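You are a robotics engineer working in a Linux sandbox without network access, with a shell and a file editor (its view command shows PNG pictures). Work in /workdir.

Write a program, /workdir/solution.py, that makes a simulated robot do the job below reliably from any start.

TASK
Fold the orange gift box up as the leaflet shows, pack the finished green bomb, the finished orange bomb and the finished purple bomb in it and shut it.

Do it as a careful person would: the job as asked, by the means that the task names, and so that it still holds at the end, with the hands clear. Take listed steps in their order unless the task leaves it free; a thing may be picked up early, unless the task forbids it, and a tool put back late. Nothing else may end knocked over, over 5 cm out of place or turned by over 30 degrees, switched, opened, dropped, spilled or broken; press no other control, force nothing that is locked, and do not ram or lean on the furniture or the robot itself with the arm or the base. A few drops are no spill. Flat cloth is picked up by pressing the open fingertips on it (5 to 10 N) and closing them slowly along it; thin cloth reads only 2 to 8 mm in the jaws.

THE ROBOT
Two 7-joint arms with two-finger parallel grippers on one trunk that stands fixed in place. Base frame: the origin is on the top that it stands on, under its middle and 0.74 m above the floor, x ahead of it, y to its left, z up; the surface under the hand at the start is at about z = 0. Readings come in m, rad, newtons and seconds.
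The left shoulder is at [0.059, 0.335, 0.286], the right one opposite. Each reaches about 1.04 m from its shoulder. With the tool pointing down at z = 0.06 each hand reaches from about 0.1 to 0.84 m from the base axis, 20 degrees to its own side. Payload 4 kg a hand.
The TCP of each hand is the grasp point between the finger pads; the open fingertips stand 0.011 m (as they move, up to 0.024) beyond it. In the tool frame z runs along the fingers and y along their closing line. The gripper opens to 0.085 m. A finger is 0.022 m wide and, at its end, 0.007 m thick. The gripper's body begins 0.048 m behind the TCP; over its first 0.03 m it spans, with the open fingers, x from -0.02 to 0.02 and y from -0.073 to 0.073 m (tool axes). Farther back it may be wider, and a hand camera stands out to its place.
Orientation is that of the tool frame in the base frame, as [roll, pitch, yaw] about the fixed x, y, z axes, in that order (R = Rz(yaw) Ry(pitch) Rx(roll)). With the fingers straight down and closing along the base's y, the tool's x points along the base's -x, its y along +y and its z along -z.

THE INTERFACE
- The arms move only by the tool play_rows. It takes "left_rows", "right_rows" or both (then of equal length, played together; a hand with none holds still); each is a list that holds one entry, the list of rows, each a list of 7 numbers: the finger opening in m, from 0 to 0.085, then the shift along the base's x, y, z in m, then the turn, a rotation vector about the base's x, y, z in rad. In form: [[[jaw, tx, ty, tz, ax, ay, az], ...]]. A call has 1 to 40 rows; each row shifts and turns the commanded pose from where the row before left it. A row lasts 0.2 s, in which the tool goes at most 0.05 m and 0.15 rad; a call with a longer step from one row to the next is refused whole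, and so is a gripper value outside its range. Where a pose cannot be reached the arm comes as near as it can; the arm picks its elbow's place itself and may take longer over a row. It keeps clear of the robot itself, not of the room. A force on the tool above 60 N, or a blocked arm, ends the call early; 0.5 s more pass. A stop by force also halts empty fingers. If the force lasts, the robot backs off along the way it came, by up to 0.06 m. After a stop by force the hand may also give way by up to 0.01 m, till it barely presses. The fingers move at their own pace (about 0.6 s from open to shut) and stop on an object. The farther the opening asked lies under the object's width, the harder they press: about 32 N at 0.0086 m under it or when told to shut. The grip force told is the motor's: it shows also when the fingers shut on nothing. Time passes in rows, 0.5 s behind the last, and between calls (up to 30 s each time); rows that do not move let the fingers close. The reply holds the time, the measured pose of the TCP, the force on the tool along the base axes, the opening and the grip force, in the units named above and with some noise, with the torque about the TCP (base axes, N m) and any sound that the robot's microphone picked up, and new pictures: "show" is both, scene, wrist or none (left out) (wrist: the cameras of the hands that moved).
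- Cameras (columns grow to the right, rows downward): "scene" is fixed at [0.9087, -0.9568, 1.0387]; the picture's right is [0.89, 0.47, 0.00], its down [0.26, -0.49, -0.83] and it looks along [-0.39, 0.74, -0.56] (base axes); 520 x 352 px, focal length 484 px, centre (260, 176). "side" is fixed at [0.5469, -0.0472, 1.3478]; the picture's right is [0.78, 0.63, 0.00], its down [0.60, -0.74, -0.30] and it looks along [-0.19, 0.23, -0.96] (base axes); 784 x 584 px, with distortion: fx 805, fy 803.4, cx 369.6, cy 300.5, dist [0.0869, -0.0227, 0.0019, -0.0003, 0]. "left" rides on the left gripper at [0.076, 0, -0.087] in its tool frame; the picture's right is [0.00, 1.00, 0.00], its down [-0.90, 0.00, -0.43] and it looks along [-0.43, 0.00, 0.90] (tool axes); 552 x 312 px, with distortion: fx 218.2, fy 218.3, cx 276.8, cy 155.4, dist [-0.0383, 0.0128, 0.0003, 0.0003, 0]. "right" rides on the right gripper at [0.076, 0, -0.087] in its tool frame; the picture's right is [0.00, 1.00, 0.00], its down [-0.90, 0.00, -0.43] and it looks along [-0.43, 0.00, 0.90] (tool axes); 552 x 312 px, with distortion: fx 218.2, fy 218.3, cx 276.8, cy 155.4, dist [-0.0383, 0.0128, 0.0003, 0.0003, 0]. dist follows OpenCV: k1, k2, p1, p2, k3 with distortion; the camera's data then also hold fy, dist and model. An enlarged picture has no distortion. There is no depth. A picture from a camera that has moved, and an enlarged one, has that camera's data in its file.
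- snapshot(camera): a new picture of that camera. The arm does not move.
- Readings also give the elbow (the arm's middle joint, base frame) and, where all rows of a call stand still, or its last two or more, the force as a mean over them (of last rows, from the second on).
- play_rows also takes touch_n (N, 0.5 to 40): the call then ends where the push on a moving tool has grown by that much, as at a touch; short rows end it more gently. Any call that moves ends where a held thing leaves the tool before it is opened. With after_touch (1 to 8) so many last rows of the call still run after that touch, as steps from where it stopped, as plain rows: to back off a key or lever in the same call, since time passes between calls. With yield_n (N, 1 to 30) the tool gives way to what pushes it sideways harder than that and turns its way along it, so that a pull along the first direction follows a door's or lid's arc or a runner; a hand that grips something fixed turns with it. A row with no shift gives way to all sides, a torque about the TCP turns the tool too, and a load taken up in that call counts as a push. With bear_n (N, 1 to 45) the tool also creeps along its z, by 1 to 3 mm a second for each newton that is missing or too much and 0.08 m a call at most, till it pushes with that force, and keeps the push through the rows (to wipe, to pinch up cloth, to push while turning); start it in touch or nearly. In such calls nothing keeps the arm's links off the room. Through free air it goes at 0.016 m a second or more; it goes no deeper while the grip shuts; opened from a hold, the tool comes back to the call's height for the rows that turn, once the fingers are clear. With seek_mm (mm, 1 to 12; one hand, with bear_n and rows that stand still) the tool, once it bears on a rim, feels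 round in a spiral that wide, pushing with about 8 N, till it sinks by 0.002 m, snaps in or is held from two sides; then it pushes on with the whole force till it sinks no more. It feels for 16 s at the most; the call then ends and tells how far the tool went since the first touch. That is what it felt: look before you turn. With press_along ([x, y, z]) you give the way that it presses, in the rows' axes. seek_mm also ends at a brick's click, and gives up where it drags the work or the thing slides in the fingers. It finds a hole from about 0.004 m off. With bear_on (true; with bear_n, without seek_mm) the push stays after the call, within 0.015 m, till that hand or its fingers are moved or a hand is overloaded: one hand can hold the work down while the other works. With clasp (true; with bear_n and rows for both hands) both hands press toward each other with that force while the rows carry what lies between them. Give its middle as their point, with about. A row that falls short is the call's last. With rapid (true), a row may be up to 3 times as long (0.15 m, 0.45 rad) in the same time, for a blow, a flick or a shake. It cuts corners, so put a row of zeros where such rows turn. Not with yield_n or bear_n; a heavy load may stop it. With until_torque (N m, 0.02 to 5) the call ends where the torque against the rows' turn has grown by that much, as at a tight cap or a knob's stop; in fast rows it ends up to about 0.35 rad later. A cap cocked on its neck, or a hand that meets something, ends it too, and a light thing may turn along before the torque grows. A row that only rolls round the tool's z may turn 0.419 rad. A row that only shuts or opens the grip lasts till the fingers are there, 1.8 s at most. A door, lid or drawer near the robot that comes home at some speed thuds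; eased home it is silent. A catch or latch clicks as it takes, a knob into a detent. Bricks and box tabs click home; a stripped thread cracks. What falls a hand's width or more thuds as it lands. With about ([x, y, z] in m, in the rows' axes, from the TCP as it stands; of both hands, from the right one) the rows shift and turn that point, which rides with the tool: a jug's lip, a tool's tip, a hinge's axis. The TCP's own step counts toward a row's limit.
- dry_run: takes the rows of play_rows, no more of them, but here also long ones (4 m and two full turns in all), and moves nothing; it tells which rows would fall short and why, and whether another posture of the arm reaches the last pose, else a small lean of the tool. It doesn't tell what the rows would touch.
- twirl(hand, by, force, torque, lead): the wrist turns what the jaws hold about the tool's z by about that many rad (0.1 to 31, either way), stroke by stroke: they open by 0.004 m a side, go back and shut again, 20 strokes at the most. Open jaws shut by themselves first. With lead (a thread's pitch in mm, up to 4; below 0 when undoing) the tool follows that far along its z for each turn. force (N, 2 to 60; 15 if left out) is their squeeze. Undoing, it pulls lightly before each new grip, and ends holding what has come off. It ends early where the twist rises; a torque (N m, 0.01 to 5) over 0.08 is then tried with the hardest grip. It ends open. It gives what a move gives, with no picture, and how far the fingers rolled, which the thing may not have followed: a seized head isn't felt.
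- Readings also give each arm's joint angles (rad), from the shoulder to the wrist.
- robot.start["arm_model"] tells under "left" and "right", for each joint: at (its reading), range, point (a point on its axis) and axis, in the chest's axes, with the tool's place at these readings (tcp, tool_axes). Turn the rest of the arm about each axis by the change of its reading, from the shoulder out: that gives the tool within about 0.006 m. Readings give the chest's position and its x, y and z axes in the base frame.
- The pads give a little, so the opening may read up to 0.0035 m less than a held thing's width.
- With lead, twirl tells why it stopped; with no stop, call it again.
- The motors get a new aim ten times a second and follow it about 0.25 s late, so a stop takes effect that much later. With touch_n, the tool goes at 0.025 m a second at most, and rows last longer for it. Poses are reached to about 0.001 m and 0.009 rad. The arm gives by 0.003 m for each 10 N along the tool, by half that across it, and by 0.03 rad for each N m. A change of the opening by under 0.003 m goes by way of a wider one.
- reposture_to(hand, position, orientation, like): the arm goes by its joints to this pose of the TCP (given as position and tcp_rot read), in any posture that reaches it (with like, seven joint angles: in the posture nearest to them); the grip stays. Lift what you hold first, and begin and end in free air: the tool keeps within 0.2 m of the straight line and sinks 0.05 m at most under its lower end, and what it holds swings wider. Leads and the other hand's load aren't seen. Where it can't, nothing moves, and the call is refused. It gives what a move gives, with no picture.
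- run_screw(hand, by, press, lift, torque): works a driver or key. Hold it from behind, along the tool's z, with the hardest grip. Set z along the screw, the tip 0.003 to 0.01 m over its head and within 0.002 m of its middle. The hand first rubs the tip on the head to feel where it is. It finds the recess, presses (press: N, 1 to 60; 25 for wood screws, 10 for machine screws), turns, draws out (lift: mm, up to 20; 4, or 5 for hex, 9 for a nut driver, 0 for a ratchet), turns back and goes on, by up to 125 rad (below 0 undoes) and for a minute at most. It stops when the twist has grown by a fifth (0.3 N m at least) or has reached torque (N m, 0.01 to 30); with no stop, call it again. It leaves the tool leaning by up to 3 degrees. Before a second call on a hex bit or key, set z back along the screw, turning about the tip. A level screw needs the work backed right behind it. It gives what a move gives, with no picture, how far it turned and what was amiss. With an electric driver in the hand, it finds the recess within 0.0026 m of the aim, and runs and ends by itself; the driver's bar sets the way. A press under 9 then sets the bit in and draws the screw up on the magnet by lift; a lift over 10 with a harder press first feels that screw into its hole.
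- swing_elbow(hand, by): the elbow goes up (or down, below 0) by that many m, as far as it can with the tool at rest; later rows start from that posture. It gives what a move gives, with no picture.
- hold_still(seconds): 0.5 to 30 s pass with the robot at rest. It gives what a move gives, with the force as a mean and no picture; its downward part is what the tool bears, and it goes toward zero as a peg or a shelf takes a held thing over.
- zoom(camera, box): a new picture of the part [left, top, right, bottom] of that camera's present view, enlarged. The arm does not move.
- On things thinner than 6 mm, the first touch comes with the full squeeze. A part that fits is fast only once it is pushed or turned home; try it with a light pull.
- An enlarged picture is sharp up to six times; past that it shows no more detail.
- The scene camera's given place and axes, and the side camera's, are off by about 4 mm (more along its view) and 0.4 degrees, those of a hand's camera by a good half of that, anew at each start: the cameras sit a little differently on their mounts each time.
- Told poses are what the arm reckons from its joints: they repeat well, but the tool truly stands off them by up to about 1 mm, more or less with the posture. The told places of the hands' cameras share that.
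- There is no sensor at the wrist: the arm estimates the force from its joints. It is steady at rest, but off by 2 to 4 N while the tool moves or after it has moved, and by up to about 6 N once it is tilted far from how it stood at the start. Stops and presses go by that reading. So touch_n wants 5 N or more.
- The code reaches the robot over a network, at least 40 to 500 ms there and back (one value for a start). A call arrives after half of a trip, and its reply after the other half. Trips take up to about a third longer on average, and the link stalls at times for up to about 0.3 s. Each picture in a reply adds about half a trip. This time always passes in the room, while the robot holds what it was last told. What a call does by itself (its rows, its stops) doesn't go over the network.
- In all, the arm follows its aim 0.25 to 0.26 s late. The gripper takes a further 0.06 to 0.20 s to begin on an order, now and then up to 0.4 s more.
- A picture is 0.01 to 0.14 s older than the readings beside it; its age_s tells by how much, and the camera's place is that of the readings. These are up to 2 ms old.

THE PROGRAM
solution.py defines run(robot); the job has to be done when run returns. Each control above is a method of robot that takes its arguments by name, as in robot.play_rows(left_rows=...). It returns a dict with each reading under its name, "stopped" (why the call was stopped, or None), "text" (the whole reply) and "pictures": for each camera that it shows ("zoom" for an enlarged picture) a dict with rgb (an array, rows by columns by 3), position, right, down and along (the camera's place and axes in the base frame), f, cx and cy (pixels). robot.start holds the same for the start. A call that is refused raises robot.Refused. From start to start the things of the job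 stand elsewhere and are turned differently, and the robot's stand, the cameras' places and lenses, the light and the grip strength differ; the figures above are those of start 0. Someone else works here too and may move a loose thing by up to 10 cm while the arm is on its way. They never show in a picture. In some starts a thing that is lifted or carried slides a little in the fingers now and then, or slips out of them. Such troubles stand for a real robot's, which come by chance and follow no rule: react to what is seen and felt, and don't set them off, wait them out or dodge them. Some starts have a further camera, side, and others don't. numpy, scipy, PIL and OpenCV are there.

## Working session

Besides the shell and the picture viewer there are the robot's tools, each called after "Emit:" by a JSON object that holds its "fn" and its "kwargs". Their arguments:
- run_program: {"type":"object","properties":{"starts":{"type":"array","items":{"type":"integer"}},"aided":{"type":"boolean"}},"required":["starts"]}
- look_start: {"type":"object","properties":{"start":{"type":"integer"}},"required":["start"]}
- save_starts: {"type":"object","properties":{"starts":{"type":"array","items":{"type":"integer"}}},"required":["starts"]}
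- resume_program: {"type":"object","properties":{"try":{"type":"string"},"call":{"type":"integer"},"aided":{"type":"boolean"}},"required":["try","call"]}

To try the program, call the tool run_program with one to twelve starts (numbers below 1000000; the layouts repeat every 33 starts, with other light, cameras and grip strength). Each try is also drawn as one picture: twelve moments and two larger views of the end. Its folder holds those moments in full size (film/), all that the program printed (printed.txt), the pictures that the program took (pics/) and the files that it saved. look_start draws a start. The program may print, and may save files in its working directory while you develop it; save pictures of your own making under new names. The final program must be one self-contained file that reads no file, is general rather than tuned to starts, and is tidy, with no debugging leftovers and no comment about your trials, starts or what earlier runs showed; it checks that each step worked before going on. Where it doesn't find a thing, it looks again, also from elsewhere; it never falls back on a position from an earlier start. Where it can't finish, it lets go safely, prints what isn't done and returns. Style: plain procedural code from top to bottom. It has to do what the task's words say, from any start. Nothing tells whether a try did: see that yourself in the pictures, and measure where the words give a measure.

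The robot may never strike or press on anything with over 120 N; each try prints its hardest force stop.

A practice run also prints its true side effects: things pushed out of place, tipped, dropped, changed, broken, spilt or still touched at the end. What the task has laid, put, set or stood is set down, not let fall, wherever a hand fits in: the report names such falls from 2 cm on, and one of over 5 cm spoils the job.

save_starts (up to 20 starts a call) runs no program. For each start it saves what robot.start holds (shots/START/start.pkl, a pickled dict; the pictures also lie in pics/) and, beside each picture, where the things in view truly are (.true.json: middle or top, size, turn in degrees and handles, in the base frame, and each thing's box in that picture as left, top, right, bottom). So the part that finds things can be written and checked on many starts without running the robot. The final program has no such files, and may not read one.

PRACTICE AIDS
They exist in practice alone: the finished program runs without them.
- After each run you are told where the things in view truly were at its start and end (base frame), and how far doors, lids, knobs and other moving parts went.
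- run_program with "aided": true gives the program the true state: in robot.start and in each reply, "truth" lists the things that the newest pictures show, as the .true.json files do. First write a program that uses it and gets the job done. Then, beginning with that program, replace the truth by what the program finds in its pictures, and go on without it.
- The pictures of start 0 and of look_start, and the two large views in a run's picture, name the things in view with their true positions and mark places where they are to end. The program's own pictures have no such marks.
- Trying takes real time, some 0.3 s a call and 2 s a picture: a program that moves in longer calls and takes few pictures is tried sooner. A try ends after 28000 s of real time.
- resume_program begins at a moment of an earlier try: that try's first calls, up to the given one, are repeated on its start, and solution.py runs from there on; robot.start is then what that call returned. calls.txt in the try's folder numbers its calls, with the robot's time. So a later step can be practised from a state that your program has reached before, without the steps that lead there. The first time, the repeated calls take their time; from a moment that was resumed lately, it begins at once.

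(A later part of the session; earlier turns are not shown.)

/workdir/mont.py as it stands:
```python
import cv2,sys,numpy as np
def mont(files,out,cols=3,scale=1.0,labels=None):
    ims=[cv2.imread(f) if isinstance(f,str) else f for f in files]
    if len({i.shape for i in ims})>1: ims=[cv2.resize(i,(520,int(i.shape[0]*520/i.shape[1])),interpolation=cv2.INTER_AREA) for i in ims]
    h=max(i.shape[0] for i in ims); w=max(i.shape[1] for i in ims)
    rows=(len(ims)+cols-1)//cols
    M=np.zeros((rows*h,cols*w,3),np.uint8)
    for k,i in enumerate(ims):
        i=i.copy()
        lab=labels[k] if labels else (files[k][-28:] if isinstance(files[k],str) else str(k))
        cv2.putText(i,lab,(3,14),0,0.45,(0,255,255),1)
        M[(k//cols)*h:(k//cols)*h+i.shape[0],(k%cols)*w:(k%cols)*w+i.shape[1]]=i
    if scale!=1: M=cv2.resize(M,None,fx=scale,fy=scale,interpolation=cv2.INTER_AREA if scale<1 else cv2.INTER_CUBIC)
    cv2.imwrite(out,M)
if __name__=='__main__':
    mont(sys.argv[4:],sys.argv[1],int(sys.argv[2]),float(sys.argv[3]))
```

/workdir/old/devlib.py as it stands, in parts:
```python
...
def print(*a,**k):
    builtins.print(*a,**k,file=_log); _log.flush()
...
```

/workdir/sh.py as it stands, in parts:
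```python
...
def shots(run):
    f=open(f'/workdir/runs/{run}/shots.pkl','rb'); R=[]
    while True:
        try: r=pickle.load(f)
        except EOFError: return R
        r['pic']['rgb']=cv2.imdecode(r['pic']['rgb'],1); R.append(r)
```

```bash
cd /workdir; cat lg.py; grep -n "rolling a side" runs/065_start193/log.txt | cut -c1-100; tail -45 runs/065_start193/log.txt | cut -c1-200
```

```text
"""lg.py RUN START [from-pattern] [keys]: condensed log; only angles that changed by >=2 since last shown"""
import sys,re
run,st=sys.argv[1:3]; frm=sys.argv[3] if len(sys.argv)>3 else ''; skip=sys.argv[4] if len(sys.argv)>4 else '^hold|^room \\d+, 0 at|^touched|^at |^closed|^ear|^edge'
on=not frm; last={}; lb=''
for l in open(f'runs/{run}_start{st}/log.txt'):
    l=re.sub(r'\s+',' ',l).replace('. ',' ').replace('.]',']').replace('[ ','[').strip()
    if frm and re.search(frm,l): on=True
    if not on or re.search(skip,l): continue
    a={k:int(v) for k,v in re.findall(r' ([A-Z]{1,3})=(-?\d+)',l)}; l=re.sub(r' [A-Z]{1,3}=-?\d+','',l)
    m=re.search(r' \[[-\d t]+\]$',l)
    if m:
        ch={k:a.get(k,0) for k in {*a,*last} if abs(a.get(k,0)-last.get(k,0))>=(2 if k in('BW','FW','L','TF') else 4)}; last.update(ch)
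        if m.group(0)==lb: l=l[:m.start()]
        lb=m.group(0); l+=''.join(f' {k}={v}' for k,v in sorted(ch.items()))
    print(l[:230])
t=open(f'runs/{run}_start{st}/printed.txt').read()
if 'Traceback' in t: print(t[t.index('Traceback'):][-700:])
123:== rolling a side wall  [272 -196 67] BW=89 FW=90 LBE=92 LFE=94 RBE=90 RFE=90 RIW=93 ROW=90 RWT=
144:== rolling a side wall  [358 -83 90] BW=89 FW=90 LBE=90 LFE=90 LIW=88 LOW=90 LWT=92 RBE=89 RFE=9
154:== rolling a side wall  [360 -85 90] BW=89 FW=90 LBE=90 LFE=90 LIW=90 LOW=90 LWT=90 RBE=89 RFE=9
163:== rolling a side wall  [361 -87 89] BW=89 FW=90 LBE=90 LFE=90 LIW=92 LOW=90 LWT=88 RBE=89 RFE=9
173:== rolling a side wall  [363 -89 89] BW=89 FW=90 LBE=90 LFE=90 LIW=90 LOW=90 LWT=90 RBE=89 RFE=9
183:== rolling a side wall  [364 -91 89] BW=89 FW=90 LBE=90 LFE=90 LIW=88 LOW=90 LWT=92 RBE=89 RFE=9
down r [-106 -11 21] F[-7 3 19] g8 [358 -84 90] BW=89 FW=90 LBE=90 LFE=90 LIW=97 LOW=90 LWT=83 RBE=89 RFE=90 RIW=93 ROW=90 RWT=87
pressed r [-100 -10 70] F[ 1 3 10] g0 [358 -84 90] BW=89 FW=90 LBE=90 LFE=90 LIW=88 LOW=90 LWT=91 RBE=89 RFE=90 RIW=93 ROW=90 RWT=87
  #115 look 0.92 t=1316 err[ 0.4 -0.4  0.1] O-=87/90 T-=62/92 I-=57/88
== rolling a side wall  [358 -83 90] BW=89 FW=90 LBE=90 LFE=90 LIW=88 LOW=90 LWT=92 RBE=89 RFE=90 RIW=93 ROW=90 RWT=87
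  #117 look 0.90 t=1316 err[ 0.6 -0.3  0.1] 
hold l [34 2 5] F[ 9 8 42] g22 [358 -84 90] BW=89 FW=90 LBE=90 LFE=90 LIW=88 LOW=90 LWT=92 RBE=89 RFE=90 RIW=93 ROW=90 RWT=87
  #118 look 0.88 t=1326 err[ 0.4  0.7 -0. ] 
rolled r [-99 -10 32] F[ 0 0 -1] g19 [359 -84 90] BW=89 FW=90 LBE=90 LFE=90 LIW=89 LOW=90 LWT=90 RBE=89 RFE=90 RIW=93 ROW=90 RWT=87
down r [-105 -11 32] F[-4 4 25] g8 [359 -85 90] BW=89 FW=90 LBE=90 LFE=90 LIW=91 LOW=90 LWT=90 RBE=89 RFE=90 RIW=93 ROW=90 RWT=87
down r [-105 -10 23] F[-4 4 24] g8 [359 -85 90] BW=89 FW=90 LBE=90 LFE=90 LIW=92 LOW=90 LWT=89 RBE=89 RFE=90 RIW=93 ROW=90 RWT=87
down r [-105 -10 14] F[-8 6 24] g8 [360 -85 90] BW=89 FW=90 LBE=90 LFE=90 LIW=93 LOW=90 LWT=88 RBE=89 RFE=90 RIW=93 ROW=90 RWT=87
pressed r [-100 -10 70] F[ 1 2 12] g0 [360 -85 90] BW=89 FW=90 LBE=90 LFE=90 LIW=90 LOW=90 LWT=90 RBE=89 RFE=90 RIW=93 ROW=90 RWT=87
  #120 look 0.88 t=1367 err[ 0.1 -0.4 -0.2] O-=86/90 T-=112/90 I-=64/90
== rolling a side wall  [360 -85 90] BW=89 FW=90 LBE=90 LFE=90 LIW=90 LOW=90 LWT=90 RBE=89 RFE=90 RIW=93 ROW=90 RWT=87
  #122 look 0.88 t=1367 err[ 0.3 -0.5 -0.2] 
hold l [36 1 5] F[ 9 8 42] g17 [360 -86 90] BW=89 FW=90 LBE=90 LFE=90 LIW=90 LOW=90 LWT=90 RBE=89 RFE=90 RIW=93 ROW=90 RWT=87
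  #123 look 0.87 t=1377 err[-0.   1.1 -0.5] 
down r [-104 -10 33] F[-3 4 24] g8 [360 -86 90] BW=89 FW=90 LBE=90 LFE=90 LIW=91 LOW=90 LWT=89 RBE=89 RFE=90 RIW=93 ROW=90 RWT=87
down r [-105 -10 23] F[-5 5 25] g8 [361 -86 89] BW=89 FW=90 LBE=90 LFE=90 LIW=92 LOW=90 LWT=88 RBE=89 RFE=90 RIW=93 ROW=90 RWT=87
down r [-105 -10 15] F[-7 4 25] g8 [361 -86 89] BW=89 FW=90 LBE=90 LFE=90 LIW=93 LOW=90 LWT=88 RBE=89 RFE=90 RIW=93 ROW=90 RWT=87
pressed r [-100 -10 70] F[0 2 9] g0 [361 -87 89] BW=89 FW=90 LBE=90 LFE=90 LIW=92 LOW=90 LWT=87 RBE=89 RFE=90 RIW=93 ROW=90 RWT=87
  #125 look 0.88 t=1413 err[0.7 0.  0.4] O-=88/90 T-=58/88 I-=60/92
== rolling a side wall  [361 -87 89] BW=89 FW=90 LBE=90 LFE=90 LIW=92 LOW=90 LWT=88 RBE=89 RFE=90 RIW=93 ROW=90 RWT=87
  #127 look 0.90 t=1415 err[ 1.  -0.1  0.5] 
hold l [37 2 5] F[10 8 42] g17 [361 -87 89] BW=89 FW=90 LBE=90 LFE=90 LIW=92 LOW=90 LWT=88 RBE=89 RFE=90 RIW=93 ROW=90 RWT=87
  #128 look 0.92 t=1424 err[0.4 0.2 0.2] 
rolled r [-99 -10 33] F[-1 1 -0] g19 [362 -88 89] BW=89 FW=90 LBE=90 LFE=90 LIW=93 LOW=90 LWT=87 RBE=89 RFE=90 RIW=93 ROW=90 RWT=87
down r [-105 -10 32] F[-2 4 27] g8 [362 -88 89] BW=89 FW=90 LBE=90 LFE=90 LIW=93 LOW=90 LWT=87 RBE=89 RFE=90 RIW=93 ROW=90 RWT=87
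down r [-105 -10 22] F[-4 3 25] g8 [362 -88 89] BW=89 FW=90 LBE=90 LFE=90 LIW=93 LOW=90 LWT=87 RBE=89 RFE=90 RIW=93 ROW=90 RWT=87
down r [-106 -10 14] F[-3 5 25] g8 [363 -89 89] BW=89 FW=90 LBE=90 LFE=90 LIW=93 LOW=90 LWT=87 RBE=89 RFE=90 RIW=93 ROW=90 RWT=87
pressed r [-100 -10 70] F[ 2 2 10] g0 [363 -89 89] BW=89 FW=90 LBE=90 LFE=90 LIW=90 LOW=90 LWT=90 RBE=89 RFE=90 RIW=93 ROW=90 RWT=87
  #130 look 0.88 t=1466 err[ 0.4 -0.5  0.1] O-=88/90 T-=60/90 I-=58/90
== rolling a side wall  [363 -89 89] BW=89 FW=90 LBE=90 LFE=90 LIW=90 LOW=90 LWT=90 RBE=89 RFE=90 RIW=93 ROW=90 RWT=87
  #132 look 0.89 t=1466 err[ 0.3 -0.4  0.1] 
hold l [36 0 5] F[ 8 8 42] g17 [363 -89 89] BW=89 FW=90 LBE=90 LFE=90 LIW=90 LOW=90 LWT=90 RBE=89 RFE=90 RIW=93 ROW=90 RWT=87
  #133 look 0.75 t=1476 err[-0.1 -0.3  0. ] 
rolled r [-100 -10 32] F[1 1 2] g19 [364 -90 89] BW=89 FW=90 LBE=90 LFE=90 LIW=92 LOW=90 LWT=88 RBE=89 RFE=90 RIW=93 ROW=90 RWT=87
down r [-105 -10 33] F[-2 6 26] g8 [364 -90 89] BW=89 FW=90 LBE=90 LFE=90 LIW=92 LOW=90 LWT=88 RBE=89 RFE=90 RIW=93 ROW=90 RWT=87
down r [-105 -10 22] F[-4 6 27] g8 [364 -91 89] BW=89 FW=90 LBE=90 LFE=90 LIW=93 LOW=90 LWT=88 RBE=89 RFE=90 RIW=93 ROW=90 RWT=87
down r [-105 -10 14] F[-4 5 26] g8 [365 -91 89] BW=89 FW=90 LBE=90 LFE=90 LIW=93 LOW=90 LWT=88 RBE=89 RFE=90 RIW=93 ROW=90 RWT=87
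pressed r [-101 -9 70] F[ 1 3 11] g0 [365 -91 89] BW=89 FW=90 LBE=90 LFE=90 LIW=88 LOW=90 LWT=91 RBE=89 RFE=90 RIW=93 ROW=90 RWT=87
  #135 look 0.88 t=1517 err[ 0.6 -0.3 -0.1] O-=87/90 T-=58/92 I-=59/88
== rolling a side wall  [364 -91 89] BW=89 FW=90 LBE=90 LFE=90 LIW=88 LOW=90 LWT=92 RBE=89 RFE=90 RIW=93 ROW=90 RWT=87
end  [364 -91 89] BW=89 FW=90 LBE=89 LFE=90 LIW=88 LOW=90 LWT=92 RBE=89 RFE=90 RIW=93 ROW=90 RWT=87
clock 1537.8 {'green': array([395.,  59.,  38.]), 'orange': array([337., -10.,  38.]), 'purple': array([280., -80.,  38.])}
```

```bash
cd /workdir; cat src/c_see.py src/c_track.py src/c_view.py
```

```text
# ---------------------------------------------------------------- maps of the table

CELL = 4.
MAP_X, MAP_Y = np.meshgrid(np.arange(-300, 800, CELL), np.arange(-850, 850, CELL), indexing='ij')


def on_map(values, x, y):
    i = np.clip(np.rint((x - MAP_X[0, 0]) / CELL).astype(int), 0, MAP_X.shape[0] - 1)
    j = np.clip(np.rint((y - MAP_Y[0, 0]) / CELL).astype(int), 0, MAP_X.shape[1] - 1)
    return values[i, j]


def distance_from(region):
    """Each cell's distance from a region, below zero inside it."""
    return CELL * (ndimage.distance_transform_edt(~region) - ndimage.distance_transform_edt(region))


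def disc(x, y, radius):
    return np.hypot(MAP_X - x, MAP_Y - y) - radius


# The trunk, its foot and the arms' bases, each with what lies behind it, as a map of distances and a height.
ROBOT_PARTS = [(np.hypot(np.maximum(MAP_X - x, 0), abs(MAP_Y) - y) - radius, height)
               for x, y, radius, height in ((0, 0, 28, 1000), (40, 0, 35, 70), (60, 330, 55, 400))]


# ---------------------------------------------------------------- pictures

def project(view, points):
    """Pixel columns, rows and depths of points in the base frame."""
    local = (points - view.place) @ view.axes
    depth = np.maximum(local[..., 2], 15)
    return view.cx + view.f * local[..., 0] / depth, view.cy + view.f * local[..., 1] / depth, depth


def pixel(image, u, v, outside=0):
    """The image's values at these places."""
    u, v = np.rint(u).astype(int), np.rint(v).astype(int)
    inside = (u >= 0) & (u < image.shape[1]) & (v >= 0) & (v < image.shape[0])
    return np.where(inside, image[v * inside, u * inside], outside)


def aim_camera(view, mount):
    """Correct the camera's told pose by a shift and a turn in its own axes."""
    place, axes = view.told
    view.place, view.axes = place + axes @ mount[:3], axes @ turn(*mount[3:])


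def robot_balls(hand):
    """Balls (x, y, z, radius) that cover what a hand's camera may see of the robot."""
    def link(a, b, radius):
        return np.linspace([*a, radius], [*b, radius], 12)

    tcp, axes, gap = measured(other(hand))
    balls = np.concatenate([HAND_BALLS, [[0, side * gap / 2, z, 24] for side in (1, -1) for z in (15, 40)]])
    parts = [np.c_[tcp + (balls[:, :3] * [1, 1, -1] + [0, 0, 24]) @ axes.T, balls[:, 3]], link([0, 0, 20], [0, 0, 500], 35)]
    for name in HANDS:
        parts += [link(SHOULDER[name] * [1, 1, 0.1], SHOULDER[name], 55), link(SHOULDER[name], 1000 * np.array(S.last[name + '_elbow']), 55)]
    return np.concatenate(parts)


def unhidden(view):
    """The pixels that the robot does not hide."""
    v, u = np.indices(view.rgb.shape[:2])
    aside = abs(u - view.cx) - 1.9 * measured(view.hand)[2] / 2
    free = (v < 180 + 0.6 * np.maximum(aside - 35, 0)) & (v < 286)
    if holds_bomb(view.hand):
        free &= np.hypot(u - view.cx, v - 205) > 62
    else:
        free |= (aside < -12) & (v < 286)
    free, balls = (free & (view.rgb.sum(-1) > 0)).astype(np.uint8), robot_balls(view.hand)
    for u, v, depth, radius in zip(*project(view, balls[:, :3]), balls[:, 3]):
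        if depth > 60:
            cv2.circle(free, (int(u), int(v)), int(view.f * (radius + 8) / depth), 0, -1)
    return cv2.erode(free, np.ones((3, 3), np.uint8)) > 0


def read_colours(view):
    """Measure the picture's colours against the bare table's and tell card (1) from what is surely no card (-1)."""
    v, u = np.indices(view.free.shape)
    rays = np.stack([u - view.cx, v - view.cy, 0 * u + view.f], -1) @ view.axes.T
    spots = view.place - rays * view.place[2] / np.minimum(rays[..., 2:], -1)
    view.over_table = on_map(S.table, spots[..., 0], spots[..., 1]) > 5
    colours = view.rgb[view.over_table & view.free]
    if len(colours) < 500:
        raise Failed('the table is not in view')
    blueness = colours[:, 2] / (colours[:, 0] + 20)
    view.colour = cv2.GaussianBlur(view.rgb / np.median(colours[blueness >= np.quantile(blueness, 0.6)], 0), (0, 0), 0.6) + 0.01
    red, green, blue = np.moveaxis(view.colour, -1, 0)
    card = (green < 0.68 * red) & (blue < 0.47 * red) & (red > 0.3)
    clear = ((green > 0.74 * red) | (blue > 0.6 * red)) & (red > 0.35)
    view.card = (card.astype(np.float32) - clear) * view.free
    standing = np.clip((0.475 - green / red) / 0.05, -1, 1) * (view.card > 0)  # card that stands upright shows a deeper orange
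    view.evidence = np.float32(np.dstack([np.where(view.over_table, view.card, np.minimum(view.card, 0)), 0.6 * standing * view.over_table]))
    view.chroma, view.shade = (red - blue) / (red + blue + 0.1), np.log(red)


def take_view(hand):
    """A new picture of a hand's camera, without distortion."""
    shot = dbg_snap(S.robot.snapshot(camera=hand))['pictures'][hand]
    dbg_shot(hand, shot)
    lens = np.array([[shot['f'], 0, shot['cx']], [0, shot.get('fy', shot['f']), shot['cy']], [0, 0, 1]])
    even = np.array([[shot['f'], 0, shot['cx']], [0, shot['f'], shot['cy']], [0, 0, 1]])
    view = SimpleNamespace(hand=hand, f=shot['f'], cx=shot['cx'], cy=shot['cy'],
                           told=(1000 * np.array(shot['position']), np.array([shot['right'], shot['down'], shot['along']]).T),
                           rgb=cv2.undistort(np.float32(shot['rgb']), lens, np.array(shot.get('dist', np.zeros(5))), None, even))
    aim_camera(view, S.mounts[hand])
    view.free = unhidden(view)
    read_colours(view)
    return view


# ---------------------------------------------------------------- following the box

NAMES = list(PANELS)
MOVED_BY = np.array([[hangs_on(panel, crease) for crease in NAMES] for panel in NAMES])


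def make_rims():
    """Points along the panels' outlines (panel, place, direction, way out), and each panel's sides as half planes."""
    rims, sides = [], []
    for index, name in enumerate(NAMES):
        outline = np.array([[x, y, 0.] for x, y in PANELS[name][3]])
        points, directions = along_outline(outline, 9)
        outward = np.cross(directions, [0, 0, 1])
        outward *= np.sign(((points - outline.mean(0)) * outward).sum(1))[:, None]
        rims.append(np.c_[np.full(len(points), index), points, directions, outward])
        sides.append(np.resize(np.unique(np.c_[outward[:, :2], (points * outward).sum(1)].round(3), axis=0), (8, 3)))
    rims = np.concatenate(rims)
    return rims[:, 0].astype(int), rims[:, 1:4], rims[:, 4:7], rims[:, 7:], np.array(sides)


RIM_PANEL, RIM_POINT, RIM_ALONG, RIM_OUT, PANEL_SIDES = make_rims()


def posed(box, angles):
    """The panels' axes and shifts in the base frame."""
    axes, shifts = frames(angles)
    return turn(z=box[2]) @ axes, to_world(shifts, box)


def first_hit(view, pose, points):
    """How far behind each point its ray from the camera first meets the card."""
    axes, shifts = pose
    start = np.einsum('kj,kji->ki', view.place - shifts, axes)[:, None]
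    rays = (points - view.place) @ axes
    share = -start[..., 2] / (rays[..., 2] + 1e-9)
    spots = start[..., :2] + share[..., None] * rays[..., :2]
    met = (spots @ PANEL_SIDES[..., :2].transpose(0, 2, 1) < PANEL_SIDES[:, None, :, 2] + 0.5).all(-1) & (share > 0)
    return (np.where(met, share, np.inf).min(0) - 1) * np.linalg.norm(points - view.place, axis=1)


def rims_seen(view, pose, which=slice(None)):
    """The rim points' places, their ways out across the line of sight, and how far behind them the next card is."""
    axes, shifts = pose[0][RIM_PANEL[which]], pose[1][RIM_PANEL[which]]
    points, along, outward = (np.einsum('nij,nj->ni', axes, part[which]) for part in (RIM_POINT, RIM_ALONG, RIM_OUT))
    across = np.cross(points + shifts - view.place, along)
    across *= np.sign((across * outward).sum(1, keepdims=True)) / (np.linalg.norm(across, axis=1, keepdims=True) + 1e-9)
    points += shifts + HALF_CARD * axes[..., 2] * np.sign((across * axes[..., 2]).sum(1, keepdims=True))
    return points, across, np.minimum(first_hit(view, pose, points + 1.5 * across), first_hit(view, pose, points + 6 * across))


def across_picture(view, points, across):
    """Where points lie in the picture, the direction of `across` there, and the pixels that a millimetre along it makes."""
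    u, v, _ = project(view, points)
    normal = (across @ view.axes)[:, :2]
    length = np.linalg.norm(normal, axis=1)
    return u, v, normal / length[:, None], view.f / ((points - view.place) @ view.axes[:, 2] * length)


def measure_outline(view, pose, reach):
    """Measure, in pixels, how far the card's edges lie from the model's: by colour against the table, else by shading.

    Returns the rim points found, their places, ways out, pixels a mm and distances, and how many of the outline's points were met and sought."""
    points, across, behind = rims_seen(view, pose)
    u, v, normal, scale = across_picture(view, points, across)
    offsets = np.arange(-reach - 3, reach + 3.1, 0.5)
    us, vs = np.float32(u[:, None] + offsets * normal[:, :1]), np.float32(v[:, None] + offsets * normal[:, 1:])
    chroma, shade = (cv2.remap(image, us, vs, cv2.INTER_LINEAR) for image in (view.chroma, view.shade))
    card, free = pixel(view.card, us, vs), pixel(view.free, us, vs, False)
    inside = (card[:, :-12] > 0) & free[:, 6:-6] & free[:, 12:]
    against_table = inside & (card[:, 12:] < 0) & np.isinf(behind)[:, None]
    shaded = ~against_table.any(1, keepdims=True) & (reach < 6)
    step = np.where(shaded, abs(shade[:, 4:-8] - shade[:, 8:-4]) / 2, chroma[:, 4:-8] - chroma[:, 8:-4])
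    edges = np.where(shaded, inside, against_table)
    best = np.clip((step * edges / (1 + (offsets[6:-6] / reach) ** 2)).argmax(1), 1, step.shape[1] - 2)
    before, peak, after = (step[np.arange(len(best)), best + shift] for shift in (-1, 0, 1))
    distance = offsets[6 + best] + 0.5 * np.clip((before - after) / np.minimum(2 * (before - 2 * peak + after), -1e-6), -1, 1)
    shown = (behind > 8) & (scale > 0) & free[:, len(offsets) // 2]
    found = shown & edges[np.arange(len(best)), best] & (peak > 0.08)
    sought = shown & np.isinf(behind) & pixel(view.over_table, u, v, False)
    return np.flatnonzero(found), points[found], across[found], scale[found], distance[found], (found & sought & (abs(distance) < 1.5)).sum(), sought.sum()


def refine(views, box, angles, play_of, mount_play=(0.5, 0.05)):
    """Fit the box's pose, the creases (each within its play) and the cameras' mounts to the card's outline in the views.

    Returns these and the share of the outline that was met."""
    start = np.array([*box, *(angles.get(name, 0) for name in NAMES), *S.mounts['left'], *S.mounts['right']], float)
    stiffness = 1 / np.array([50, 50, 20, *(play_of[name] for name in NAMES), *np.tile(np.repeat(mount_play, 3), 2)]) ** 2
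    state, mount_at = start.copy(), {'left': slice(-12, -6), 'right': slice(-6, None)}
    hinges, hinge_axes = (np.array([[*PANELS[name][part], 0.] for name in NAMES]) for part in (1, 2))
    for reach in (12, 12, 8, 8, 5, 5, 3, 3, 3):
        pose = posed(state[:3], dict(zip(NAMES, state[3:])))
        hinge, hinge_axis = np.einsum('kij,kj->ki', pose[0], hinges) + pose[1], np.einsum('kij,kj->ki', pose[0], hinge_axes)
        normal, pull, met, total = np.diag(stiffness), stiffness * (start - state), 0, 0
        for view in views:
            aim_camera(view, state[mount_at[view.hand]])
            rim, points, across, scale, distance, hits, sought = measure_outline(view, pose, reach)
            slope = np.zeros((len(rim), len(state)))
            slope[:, :2] = across[:, :2]
            slope[:, 2] = np.radians(np.cross(points - [*state[:2], 0], across)[:, 2])
            slope[:, 3:-12] = np.radians((np.cross(points[:, None] - hinge, across[:, None]) * hinge_axis).sum(-1)) * MOVED_BY[RIM_PANEL[rim]]
            slope[:, mount_at[view.hand]] = -np.c_[across @ view.axes, np.radians(np.cross(points - view.place, across) @ view.axes)]
            slope *= scale[:, None]
            weight = 1 / (1 + (3.5 * distance / reach) ** 2)
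            normal += (slope.T * weight) @ slope
            pull += (slope.T * weight) @ distance
            met, total = met + hits, total + sought
        state += np.linalg.solve(normal, pull)
    return state[:3], dict(zip(NAMES, state[3:])), {hand: state[mount_at[hand]] for hand in HANDS}, met / max(total, 1)


def drawn_card(view, pose):
    """The model as a picture: where there is card, and whether it stands (1) or lies (-1) there."""
    image = np.zeros(view.evidence.shape, np.float32)
    outlines = [(np.array(PANELS[name][3]) @ axes[:, :2].T + shift, axes[:, 2]) for name, axes, shift in zip(NAMES, *pose)]
    for outline, normal in sorted(outlines, key=lambda panel: panel[0][:, 2].mean()):
        u, v, _ = project(view, outline)
        upward = normal[2] * np.sign(normal @ (view.place - outline[0]))
        cv2.fillConvexPoly(image, np.int32(np.c_[u, v] * 8), (1, float(np.interp(upward, [0.3, 0.85], [1, -1]))), shift=3)
    return image


def near_card(view, pixels):
    return cv2.dilate(drawn_card(view, posed(S.box, S.angles))[..., 0], np.ones((2 * pixels + 1,) * 2, np.uint8)) > 0


def likeness(views, box, angles):
    """How well a shape agrees with the views."""
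    pose = posed(box, angles)
    return sum(np.vdot(view.evidence, drawn_card(view, pose)) for view in views)


def seek_box(views, box, angles, reach, swing, unsure=()):
    """A few poses near `box` in which the panels that do not hang on an unsure crease lie well on card."""
    def best_of(boxes, points):
        spots = np.stack(np.broadcast_arrays(*placed_at(points, boxes), points[:, 2]), -1)
        cover = sum(pixel(view.evidence[..., 0], *project(view, spots)[:2]).mean(-1) for view in views)
        return cover.max(), boxes[cover.argmax()]

    outlines = [outline for name, outline in folded(angles).items() if not any(hangs_on(name, crease) for crease in unsure if crease != 'floor')]
    inner, outer = (np.concatenate([share * along_outline(outline, spacing)[0] + (1 - share) * outline.mean(0) for outline in outlines])
                    for share, spacing in ((0.65, 45), (0.93, 28)))
    shifts, near = np.arange(-reach, reach + 1, 10 + reach / 50), np.arange(-16, 17, 4)
    covers, boxes = zip(*[best_of(box + lattice(shifts, shifts, [yaw]), inner) for yaw in np.arange(-swing, swing + 1, 6)])
    peaks = np.flatnonzero(covers == ndimage.maximum_filter1d(covers, 5))
    return [best_of(boxes[peak] + lattice(near, near, np.arange(-8, 9, 2)), outer)[1] for peak in sorted(peaks, key=lambda peak: -covers[peak])[:5]]


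def seek_creases(views, box, angles, hoped):
    """The angles of the creases in `hoped` that suit the views best, searched from where they were and from where they should be."""
    turns = [{name: 1} for name in hoped if name != 'floor']
    turns += [{name: 1, child: way} for name in hoped for child in hoped if PANELS[child][0] == name for way in [1 if name == 'floor' else -1]]

    def worth(shape):
        return likeness(views, box, shape) - 1.5 * sum(min(abs(shape[name] - hoped[name]), 40) for name in hoped)

    def climbed(angles):
        for steps in (np.arange(-120, 121, 6), np.arange(-18, 19, 3), np.arange(-4, 5)):
            for ways in turns:
                tries = [{**angles, **{name: angles[name] + way * step for name, way in ways.items()}} for step in sorted(steps, key=abs)]
                angles = max((shape for shape in tries if all(RANGES[name][0] <= shape[name] <= RANGES[name][1] for name in ways) or shape == angles),
                             key=worth)
        return angles

    return max(climbed({**angles, **hoped}), climbed(angles), key=worth) if hoped else angles


RANGES = {name: (-60, 125) if name[0] in ('ear', 'wing') or name in ('lid', 'tuck') else (0, 45 if name == 'floor' else 112) for name in NAMES}


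def follow(views, reach=130):
    """Find the box's pose anew, and the angles of the creases in S.hoped. Tells whether the outline then fits the pictures."""
    def fitted(box):
        fit = refine(views, box, seek_creases(views, box, angles, hoped), play_of)
        return refine(views, fit[0], seek_creases(views, fit[0], angles, {name: fit[1][name] for name in hoped}), play_of) if hoped else fit

    angles, hoped = {name: angle(name) for name in NAMES}, S.hoped
    play_of = {name: 15 if name in hoped else 0.01 if name == 'floor' else 2.5 for name in NAMES}
    fits = [fitted(S.box)]
    if hoped and fits[0][3] < 0.9:
        fits += [fit for fit in [refine(views, S.box, {**angles, **hoped}, play_of)] if fit[3] > fits[0][3] + 0.06]
    if fits[-1][3] < 0.72:
        fits += [fitted(box) for box in seek_box(views, S.box, angles, reach, min(0.45 * reach, 180), hoped)[:3]]
    box, found, _, met = max(fits, key=lambda fit: fit[3])
    fitting = met > (0.58 if apart(box, S.box) < 250 else 0.8)
    if fitting:
        loose = ('front', 'back', 'lid') if found['back'] > 50 else ()
        S.box, S.angles, S.hoped = box, {name: np.clip(found[name], *RANGES[name]) if name in (*hoped, *loose) else angles[name] for name in NAMES}, {}
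    dbg_seen('look', met, hoped)
    return fitting


# ---------------------------------------------------------------- the table and what stands on it

def from_above(views, image_of):
    """A map of the table's plane: the mean of an image over the views that show each cell, and their number."""
    total, count = 0, 0
    for view in views:
        u, v, _ = project(view, np.stack([MAP_X, MAP_Y, 0 * MAP_X], -1))
        total, count = total + pixel(image_of(view) * view.free, u, v), count + pixel(view.free, u, v, False)
    return total / np.maximum(count, 1), count


def find_table(views):
    """Take the rectangle that holds the most cells of the table's colour and the fewest others."""
    def best_span(sums):
        rise = np.r_[0, np.cumsum(sums)]
        end = (rise - np.minimum.accumulate(rise)).argmax()
        return slice(rise[:end + 1].argmin(), end)

    def rectangle(yaw):
        cells = [np.rint((cos(a) * MAP_X + sin(a) * MAP_Y)[::2, ::2] / 8 + 150).astype(int) for a in (yaw, yaw + 90)]
        turned, across = np.bincount((300 * cells[0] + cells[1]).ravel(), votes[::2, ::2].ravel(), 90000).reshape(300, 300), slice(110, 190)
        for _ in range(3):
            along = best_span(turned[:, across].sum(1))
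            across = best_span(turned[along].sum(0))
        return turned[along, across].sum(), yaw, along, across

    votes, _ = from_above(views, lambda view: np.where((abs(view.chroma) < 0.1) & (view.shade > -0.8), 1, np.where(view.card > 0, -0.3, -1)))
    _, yaw, *spans = max(map(rectangle, range(-45, 45)), key=lambda found: found[0])
    inside = [abs((cos(a) * MAP_X + sin(a) * MAP_Y) / 8 + 150.5 - (span.start + span.stop) / 2) < (span.stop - span.start) / 2
              for a, span in zip((yaw, yaw + 90), spans)]
    S.table = -distance_from(inside[0] & inside[1])


def bomb_pixels(view, colour):
    """1 where the picture has the bomb's colour, -1 where it has not, 0 where it cannot tell."""
    red, green, blue = np.moveaxis(view.colour, -1, 0)
    if colour == 'orange':
        return view.card * ~near_card(view, 3)
    mine = (green > 1.2 * red) & (green > 1.2 * blue) if colour == 'green' else (blue > 1.35 * green) & (red > 1.1 * green)
    return (2. * (mine & (view.colour.sum(-1) > 0.3)) - 1) * view.free


def resting(places):
    """The middles of bombs that rest at these places."""
    return np.c_[places, BOMB_RADIUS + np.where(on_map(S.board, *places.T) < 8, BOARD_HEIGHT, 0)]


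def sight_axes(view, points):
    """The ways to the right, down and ahead as the camera looks at these points."""
    rays = points - view.place
    right = np.cross(view.axes[:, 1], rays)
    return [way / np.linalg.norm(way, axis=-1, keepdims=True) for way in (right, np.cross(rays, right), rays)]


def seek_bomb(views, colour, near=None):
    """The best place for a ball of that colour, with other colours around it, and how well it fits (up to 1)."""
    def fits(places):
        centres, total, count = resting(places), 0, 0
        for view, image in zip(views, images):
            right, down, _ = sight_axes(view, centres)
            seen = pixel(image, *project(view, centres[:, None] + ring[:, :1] * right[:, None] + ring[:, 1:] * down[:, None])[:2])
            total, count = total + seen @ signs, count + abs(seen) @ abs(signs)
        return centres, total / (count + 0.2 * len(views)) - (0 if near is None else np.linalg.norm(centres[:, :2] - near[:2], axis=1) / 1500)

    ring = BOMB_RADIUS * np.array([[share * cos(a), share * sin(a)] for share in (0.6, 0.88, 1.12, 1.3) for a in range(0, 360, 20)])
    signs, images = np.repeat([1, 1, -1, -1], 18) / 72, [bomb_pixels(view, colour) for view in views]
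    places = np.stack([MAP_X, MAP_Y, 0 * MAP_X + 32], -1)[(S.table > -10) & (S.leaflet > -20) & (MAP_X > -50)]
    places = places[sum(pixel(ndimage.maximum_filter(image, 5), *project(view, places)[:2]) for view, image in zip(views, images)) > 0, :2]
    if not len(places):
        return near, -1
    centres, scores = fits(places)
    centres, scores = fits(centres[scores.argmax(), :2] + lattice(range(-6, 7), range(-6, 7)))
    return centres[scores.argmax()], scores.max()


def seek_lie(views, colour, near):
    """Fit the part of a bomb that its cup leaves bare. Returns its middle, its tilt, the heading of its top and the overlap (up to 1)."""
    lies = np.r_[[[0, 0]], lattice(BOMB_TILTS, range(0, 360, 10))]
    tops = np.c_[sin(lies[:, 0]) * cos(lies[:, 1]), sin(lies[:, 0]) * sin(lies[:, 1]), cos(lies[:, 0])]
    centres, spots = resting(near[:2] + lattice(*[range(-20, 21, 2)] * 2)), lattice(*[np.linspace(-1.25, 1.25, 26)] * 2)
    depth, both, either = 1 - dot(spots, spots), 0, 1
    for view in views:
        right, down, ahead = sight_axes(view, near)
        across = spots @ [right, down]
        bare = np.float32((depth > 0) & ((across - np.sqrt(abs(depth)) * ahead) @ tops.T > -0.2))
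        image, (u, v, distance) = np.float32(bomb_pixels(view, colour)), project(view, near)
        found = np.argwhere(image > 0)[:, ::-1]
        found = found[np.hypot(*(found - [u, v]).T) < 38 * view.f / distance]
        if len(found) > 20:
            cv2.fillConvexPoly(image, cv2.convexHull(np.int32(found)), 1)
        seen = pixel(image, *project(view, centres[:, None] + 25 * across)[:2])
        both, either = both + np.float32(seen > 0) @ bare, either + (seen > 0).sum(1, keepdims=True) + np.float32((seen < 0) + 0.2 * (seen == 0)) @ bare
    fits = both / either
    i, j = np.unravel_index((fits - 0.07 * (lies[:, 0] > 0)).argmax(), fits.shape)
    return centres[i], *lies[j], fits[i, j]


def find_leaflet(views):
    """The distances from the leaflet, which is known by its orange drawings."""
    drawn, count = from_above(views, lambda view: (view.chroma > 0.2) & ~near_card(view, 6))
    drawn = ndimage.binary_opening((drawn > 0.22) & (count > 0) & (S.table > 25) & (S.board > 60), iterations=2)
    if not drawn.any():
        return disc(0, 0, -1000)
    groups, _ = ndimage.label(distance_from(drawn) < 70)
    cells = np.argwhere(drawn & (groups == np.bincount(groups[drawn]).argmax()))
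    return distance_from(cv2.fillConvexPoly(np.zeros(drawn.shape, np.uint8), cv2.convexHull(np.int32(cells[:, ::-1])), 1) > 0) - 25


def note_things():
    """List what the hands and the card must keep clear of, each as a map of distances and a height."""
    S.things = [(S.board, BOARD_HEIGHT + 1), (S.leaflet, 280)] + [(disc(*centre[:2], 30), 74) for centre in S.bombs.values() if not in_box(centre)]


def find_things(views):
    """Find the bombs, the board under them and the leaflet. Tells whether all bombs were seen."""
    S.board, S.leaflet, found = disc(0, 0, np.inf), disc(0, 0, -1000), {}
    for colour in ('green', 'purple', 'orange'):
        found[colour], fit = seek_bomb(views, colour, np.mean([*found.values()], 0) if colour == 'orange' else None)
        dbg_log(colour, found[colour], '%.2f' % fit)
        if fit < 0.35:
            return False
    a, b = max(((a, b) for a in found.values() for b in found.values()), key=lambda ends: np.linalg.norm(ends[0] - ends[1]))
    X, Y, _ = np.moveaxis(to_box(np.stack([MAP_X, MAP_Y, 0 * MAP_X], -1), [*(a + b)[:2] / 2, angle_of(*(b - a)[:2])]), -1, 0)
    S.bombs, S.board = found, distance_from((abs(X) < 50 + np.linalg.norm(b - a) / 2) & (abs(Y) < 60))
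    S.leaflet = find_leaflet(views)
    note_things()
    return True


# ---------------------------------------------------------------- looking

def views_from_above(x, y, yaw=0):
    travel({hand: world_pose([np.clip(x, 300, 450), np.clip(y, -280, 280) + side * 150, 380], pointing_down(side * yaw), 85)
            for hand, side in zip(HANDS, SIDES)})
    return [take_view(hand) for hand in HANDS]


def survey():
    """Find the table, the flat blank and the other things, and learn from the blank how the cameras sit on the hands."""
    def fitted(views, box):
        return refine(views, box, {}, dict.fromkeys(NAMES, 0.01), (2.5, 0.25))

    for x, y in ((440, 0), (400, 200), (400, -200)):
        S.table, S.mounts = -disc(150, 0, 380), {hand: np.zeros(6) for hand in HANDS}
        views = views_from_above(x, y)
        find_table(views)
        for view in views:
            read_colours(view)
        box, _, _, met = max((fitted(views, box) for box in seek_box(views, np.array([300., 0, 0]), {}, 400, 180)), key=lambda fit: fit[3])
        if met < 0.5:
            continue
        x, y, _ = to_world([0, 59, 0], box)
        for yaw in (60, -60, 0):
            views += views_from_above(x + 45 * cos(yaw), y, yaw)
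        S.box, _, S.mounts, met = fitted(views, box)
        find_table(views)
        dbg_seen('survey', met)
        if met > 0.7 and find_things(views):
            return
    raise Failed('finding the blank and the bombs')


def look(hands=HANDS):
    """See where the box is and what the creases that were worked on have come to."""
    if not follow([take_view(hand) for hand in hands]):
        raise Failed('the box is not as expected')


def look_from_above():
    """Find the box from above, if need be from several places. Returns the views."""
    x, y, _ = to_world([0, 59, 0])
    for spot, reach in (((x + 45, y), 130), ((x, y, 50), 200), ((440, 0), 400), ((400, 200), 400), ((400, -200), 400)):
        views = views_from_above(*spot)
        if follow(views, reach):
            return views
        S.hoped = {**S.angles, **S.hoped}
    raise Failed('finding the box again')
```

```bash
cd /workdir; for s in 179 190 194; do echo == $s; grep -n "blocked" runs/065_start$s/calls.txt | cut -c1-400; done; ls runs/065_start179 runs/065_start179/film; head -5 runs/065_start179/calls.txt | cut -c1-300; cat sh.py
```

```text
== 179
== 190
== 194
runs/065_start179:
calls.txt
film
film.png
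log.txt
pics
printed.txt
shots.pkl
solution.py

runs/065_start179/film:
00_0s.png
01_57s.png
02_98s.png
03_154s.png
04_219s.png
05_313s.png
06_525s.png
07_729s.png
08_958s.png
09_1120s.png
10_1316s.png
11_1497s.png
1 8.3 s reposture_to
2 16.1 s reposture_to
3 18.3 s play_rows
4 18.4 s snapshot
5 18.6 s snapshot
import pickle,numpy as np,cv2
def shots(run):
    f=open(f'/workdir/runs/{run}/shots.pkl','rb'); R=[]
    while True:
        try: r=pickle.load(f)
        except EOFError: return R
        r['pic']['rgb']=cv2.imdecode(r['pic']['rgb'],1); R.append(r)
```

View /workdir/runs/065_start179/film.png

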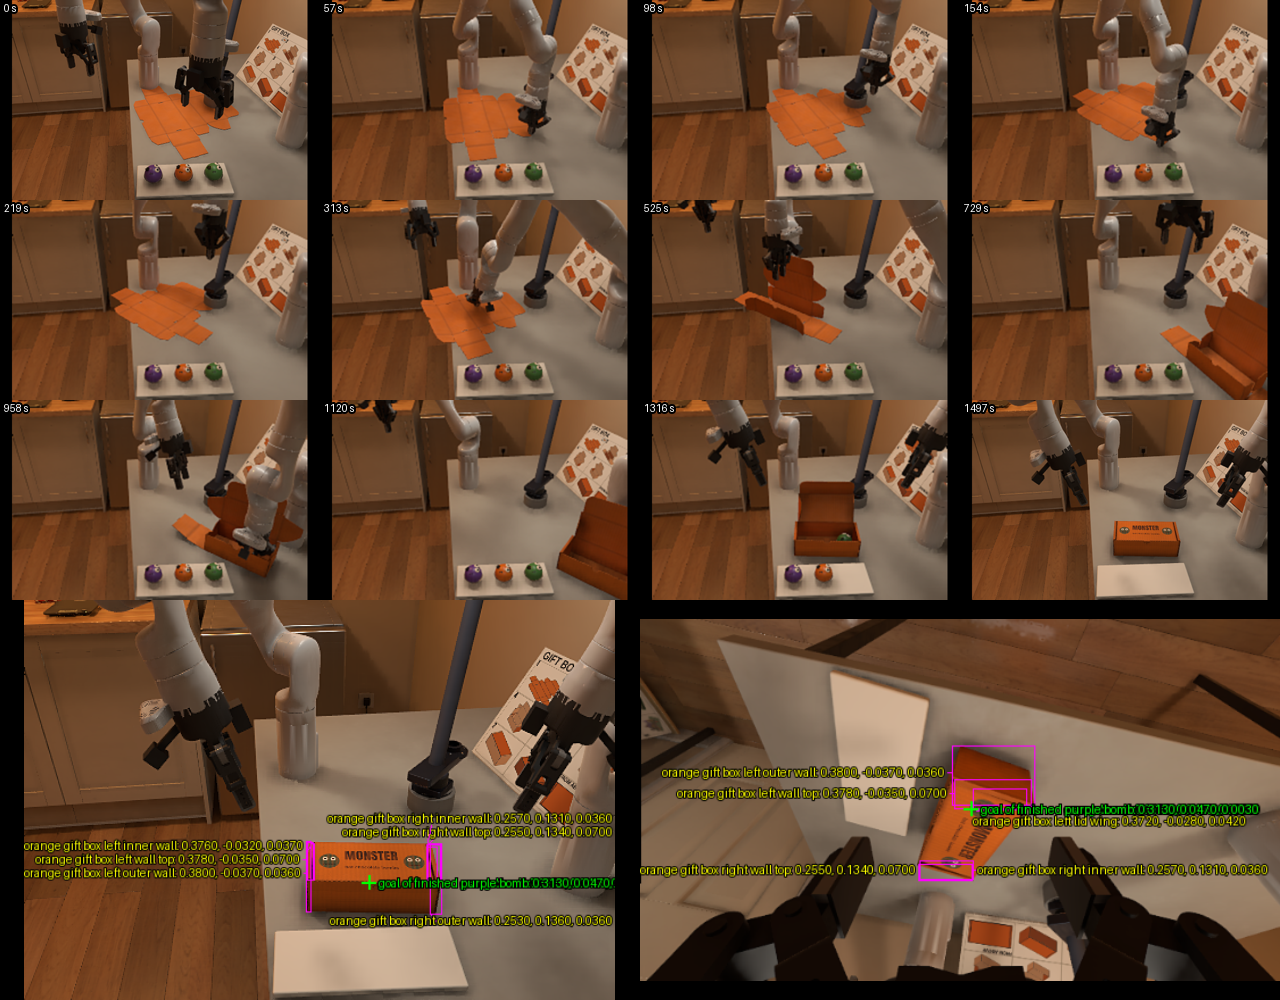

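```bash
cd /workdir; cat > el.py <<'E'
import sys,numpy as np
from sh import shots
np.set_printoptions(precision=0,suppress=True,linewidth=200)
for run,lo,hi in (('065_start179',113,120),('065_start190',114,122),('065_start194',137,143)):
    R=shots(run); print(run)
    for i in range(lo,hi):
        r=R[i]; L=r['last']
        if r['hand']=='left': print(i,r['box'],1000*np.array(L['left_position']),'elbow',1000*np.array(L['left_elbow']),np.degrees(L['left_joint angles']),L['clock'])
    E=np.array([r['last']['left_elbow'] for r in R])*1000
    print('min x elbow',E[np.argsort(E[:,0])[:8:2]])
E
python3 el.py; python3 mont.py v/a.png 2 1.0 runs/065_start179/film/10_1316s.png runs/065_start190/film/08*.png runs/065_start194/film/10*.png runs/065_start190/film/00*.png; cat tables.json | head -c 600
```

```text
065_start179
114 [317.  53. 126.] [314. 168. 390.] elbow [ 48. 337. 706.] [  3.  -1. -29.  92.  -1.  89. -31.] 1250.3
116 [316.  53. 126.] [450. 352. 391.] elbow [135. 353. 699.] [-13.  11. -13.  79.   3.  90.   1.] 1253.4
118 [316.  53. 126.] [450. 352. 391.] elbow [135. 353. 699.] [-13.  11. -13.  79.   3.  90.   1.] 1253.4
min x elbow [[-108.  312.  671.]
 [-108.  302.  671.]
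 [-100.  248.  666.]
 [ -98.  256.  669.]]
065_start190
116 [217.  58. 122.] [300. 177. 390.] elbow [ 44. 357. 705.] [ 49.  -5.  15.  95.   1.  89. -34.] 1309.8
118 [217.  58. 122.] [238. 266. 240.] elbow [-48. 403. 686.] [ 31. -18.  33. 136. -12.  58. -71.] 1316.1
121 [216.  58. 122.] [237. 267. 239.] elbow [-51. 407. 684.] [ 32. -19.  34. 136. -11.  57. -72.] 1362.0
min x elbow [[-129.  396.  656.]
 [-124.  405.  657.]
 [-124.  405.  657.]
 [-124.  419.  654.]]
065_start194
137 [ 318.   48. -234.] [238. 241. 239.] elbow [-75. 185. 657.] [-49. -28. -27. 139. -34.  66. -68.] 1319.7
139 [ 317.   50. -233.] [314. 164. 390.] elbow [ 52. 336. 707.] [ -1.  -1. -33.  92.  -0.  89. -32.] 1387.5
141 [ 314.   50. -233.] [231. 242. 239.] elbow [-108.  267.  666.] [-22. -25. -13. 140. -27.  58. -84.] 1394.4
min x elbow [[-115.  314.  668.]
 [-115.  314.  668.]
 [-109.  391.  667.]
 [-108.  267.  666.]]
{"0": [-1.0, 472, -408, 692], "1": [0.0, 476, -696, 404], "2": [19.0, 56, -896, 204], "3": [0.0, 512, -648, 452], "4": [0.0, 476, -708, 392], "5": [0.0, 472, -404, 696], "6": [-1.0, 468, -696, 404], "7": [0.0, 472, -696, 404], "8": [0.0, 476, -700, 400], "9": [0.0, 480, -700, 400], "10": [0.0, 376, -716, 384], "11": [0.0, 424, -660, 440], "12": [0.0, 476, -696, 404], "13": [0.0, 476, -604, 496], "14": [-45.0, 372, -508, 592], "15": [1.0, 416, -712, 388], "16": [0.0, 432, -660, 440], "17": [0.0, 472, -700, 400], "18": [60.0, 796, -896, 204], "19": [0.0, 472, -700, 400], "20": [0.0, 420, -660, 4
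```

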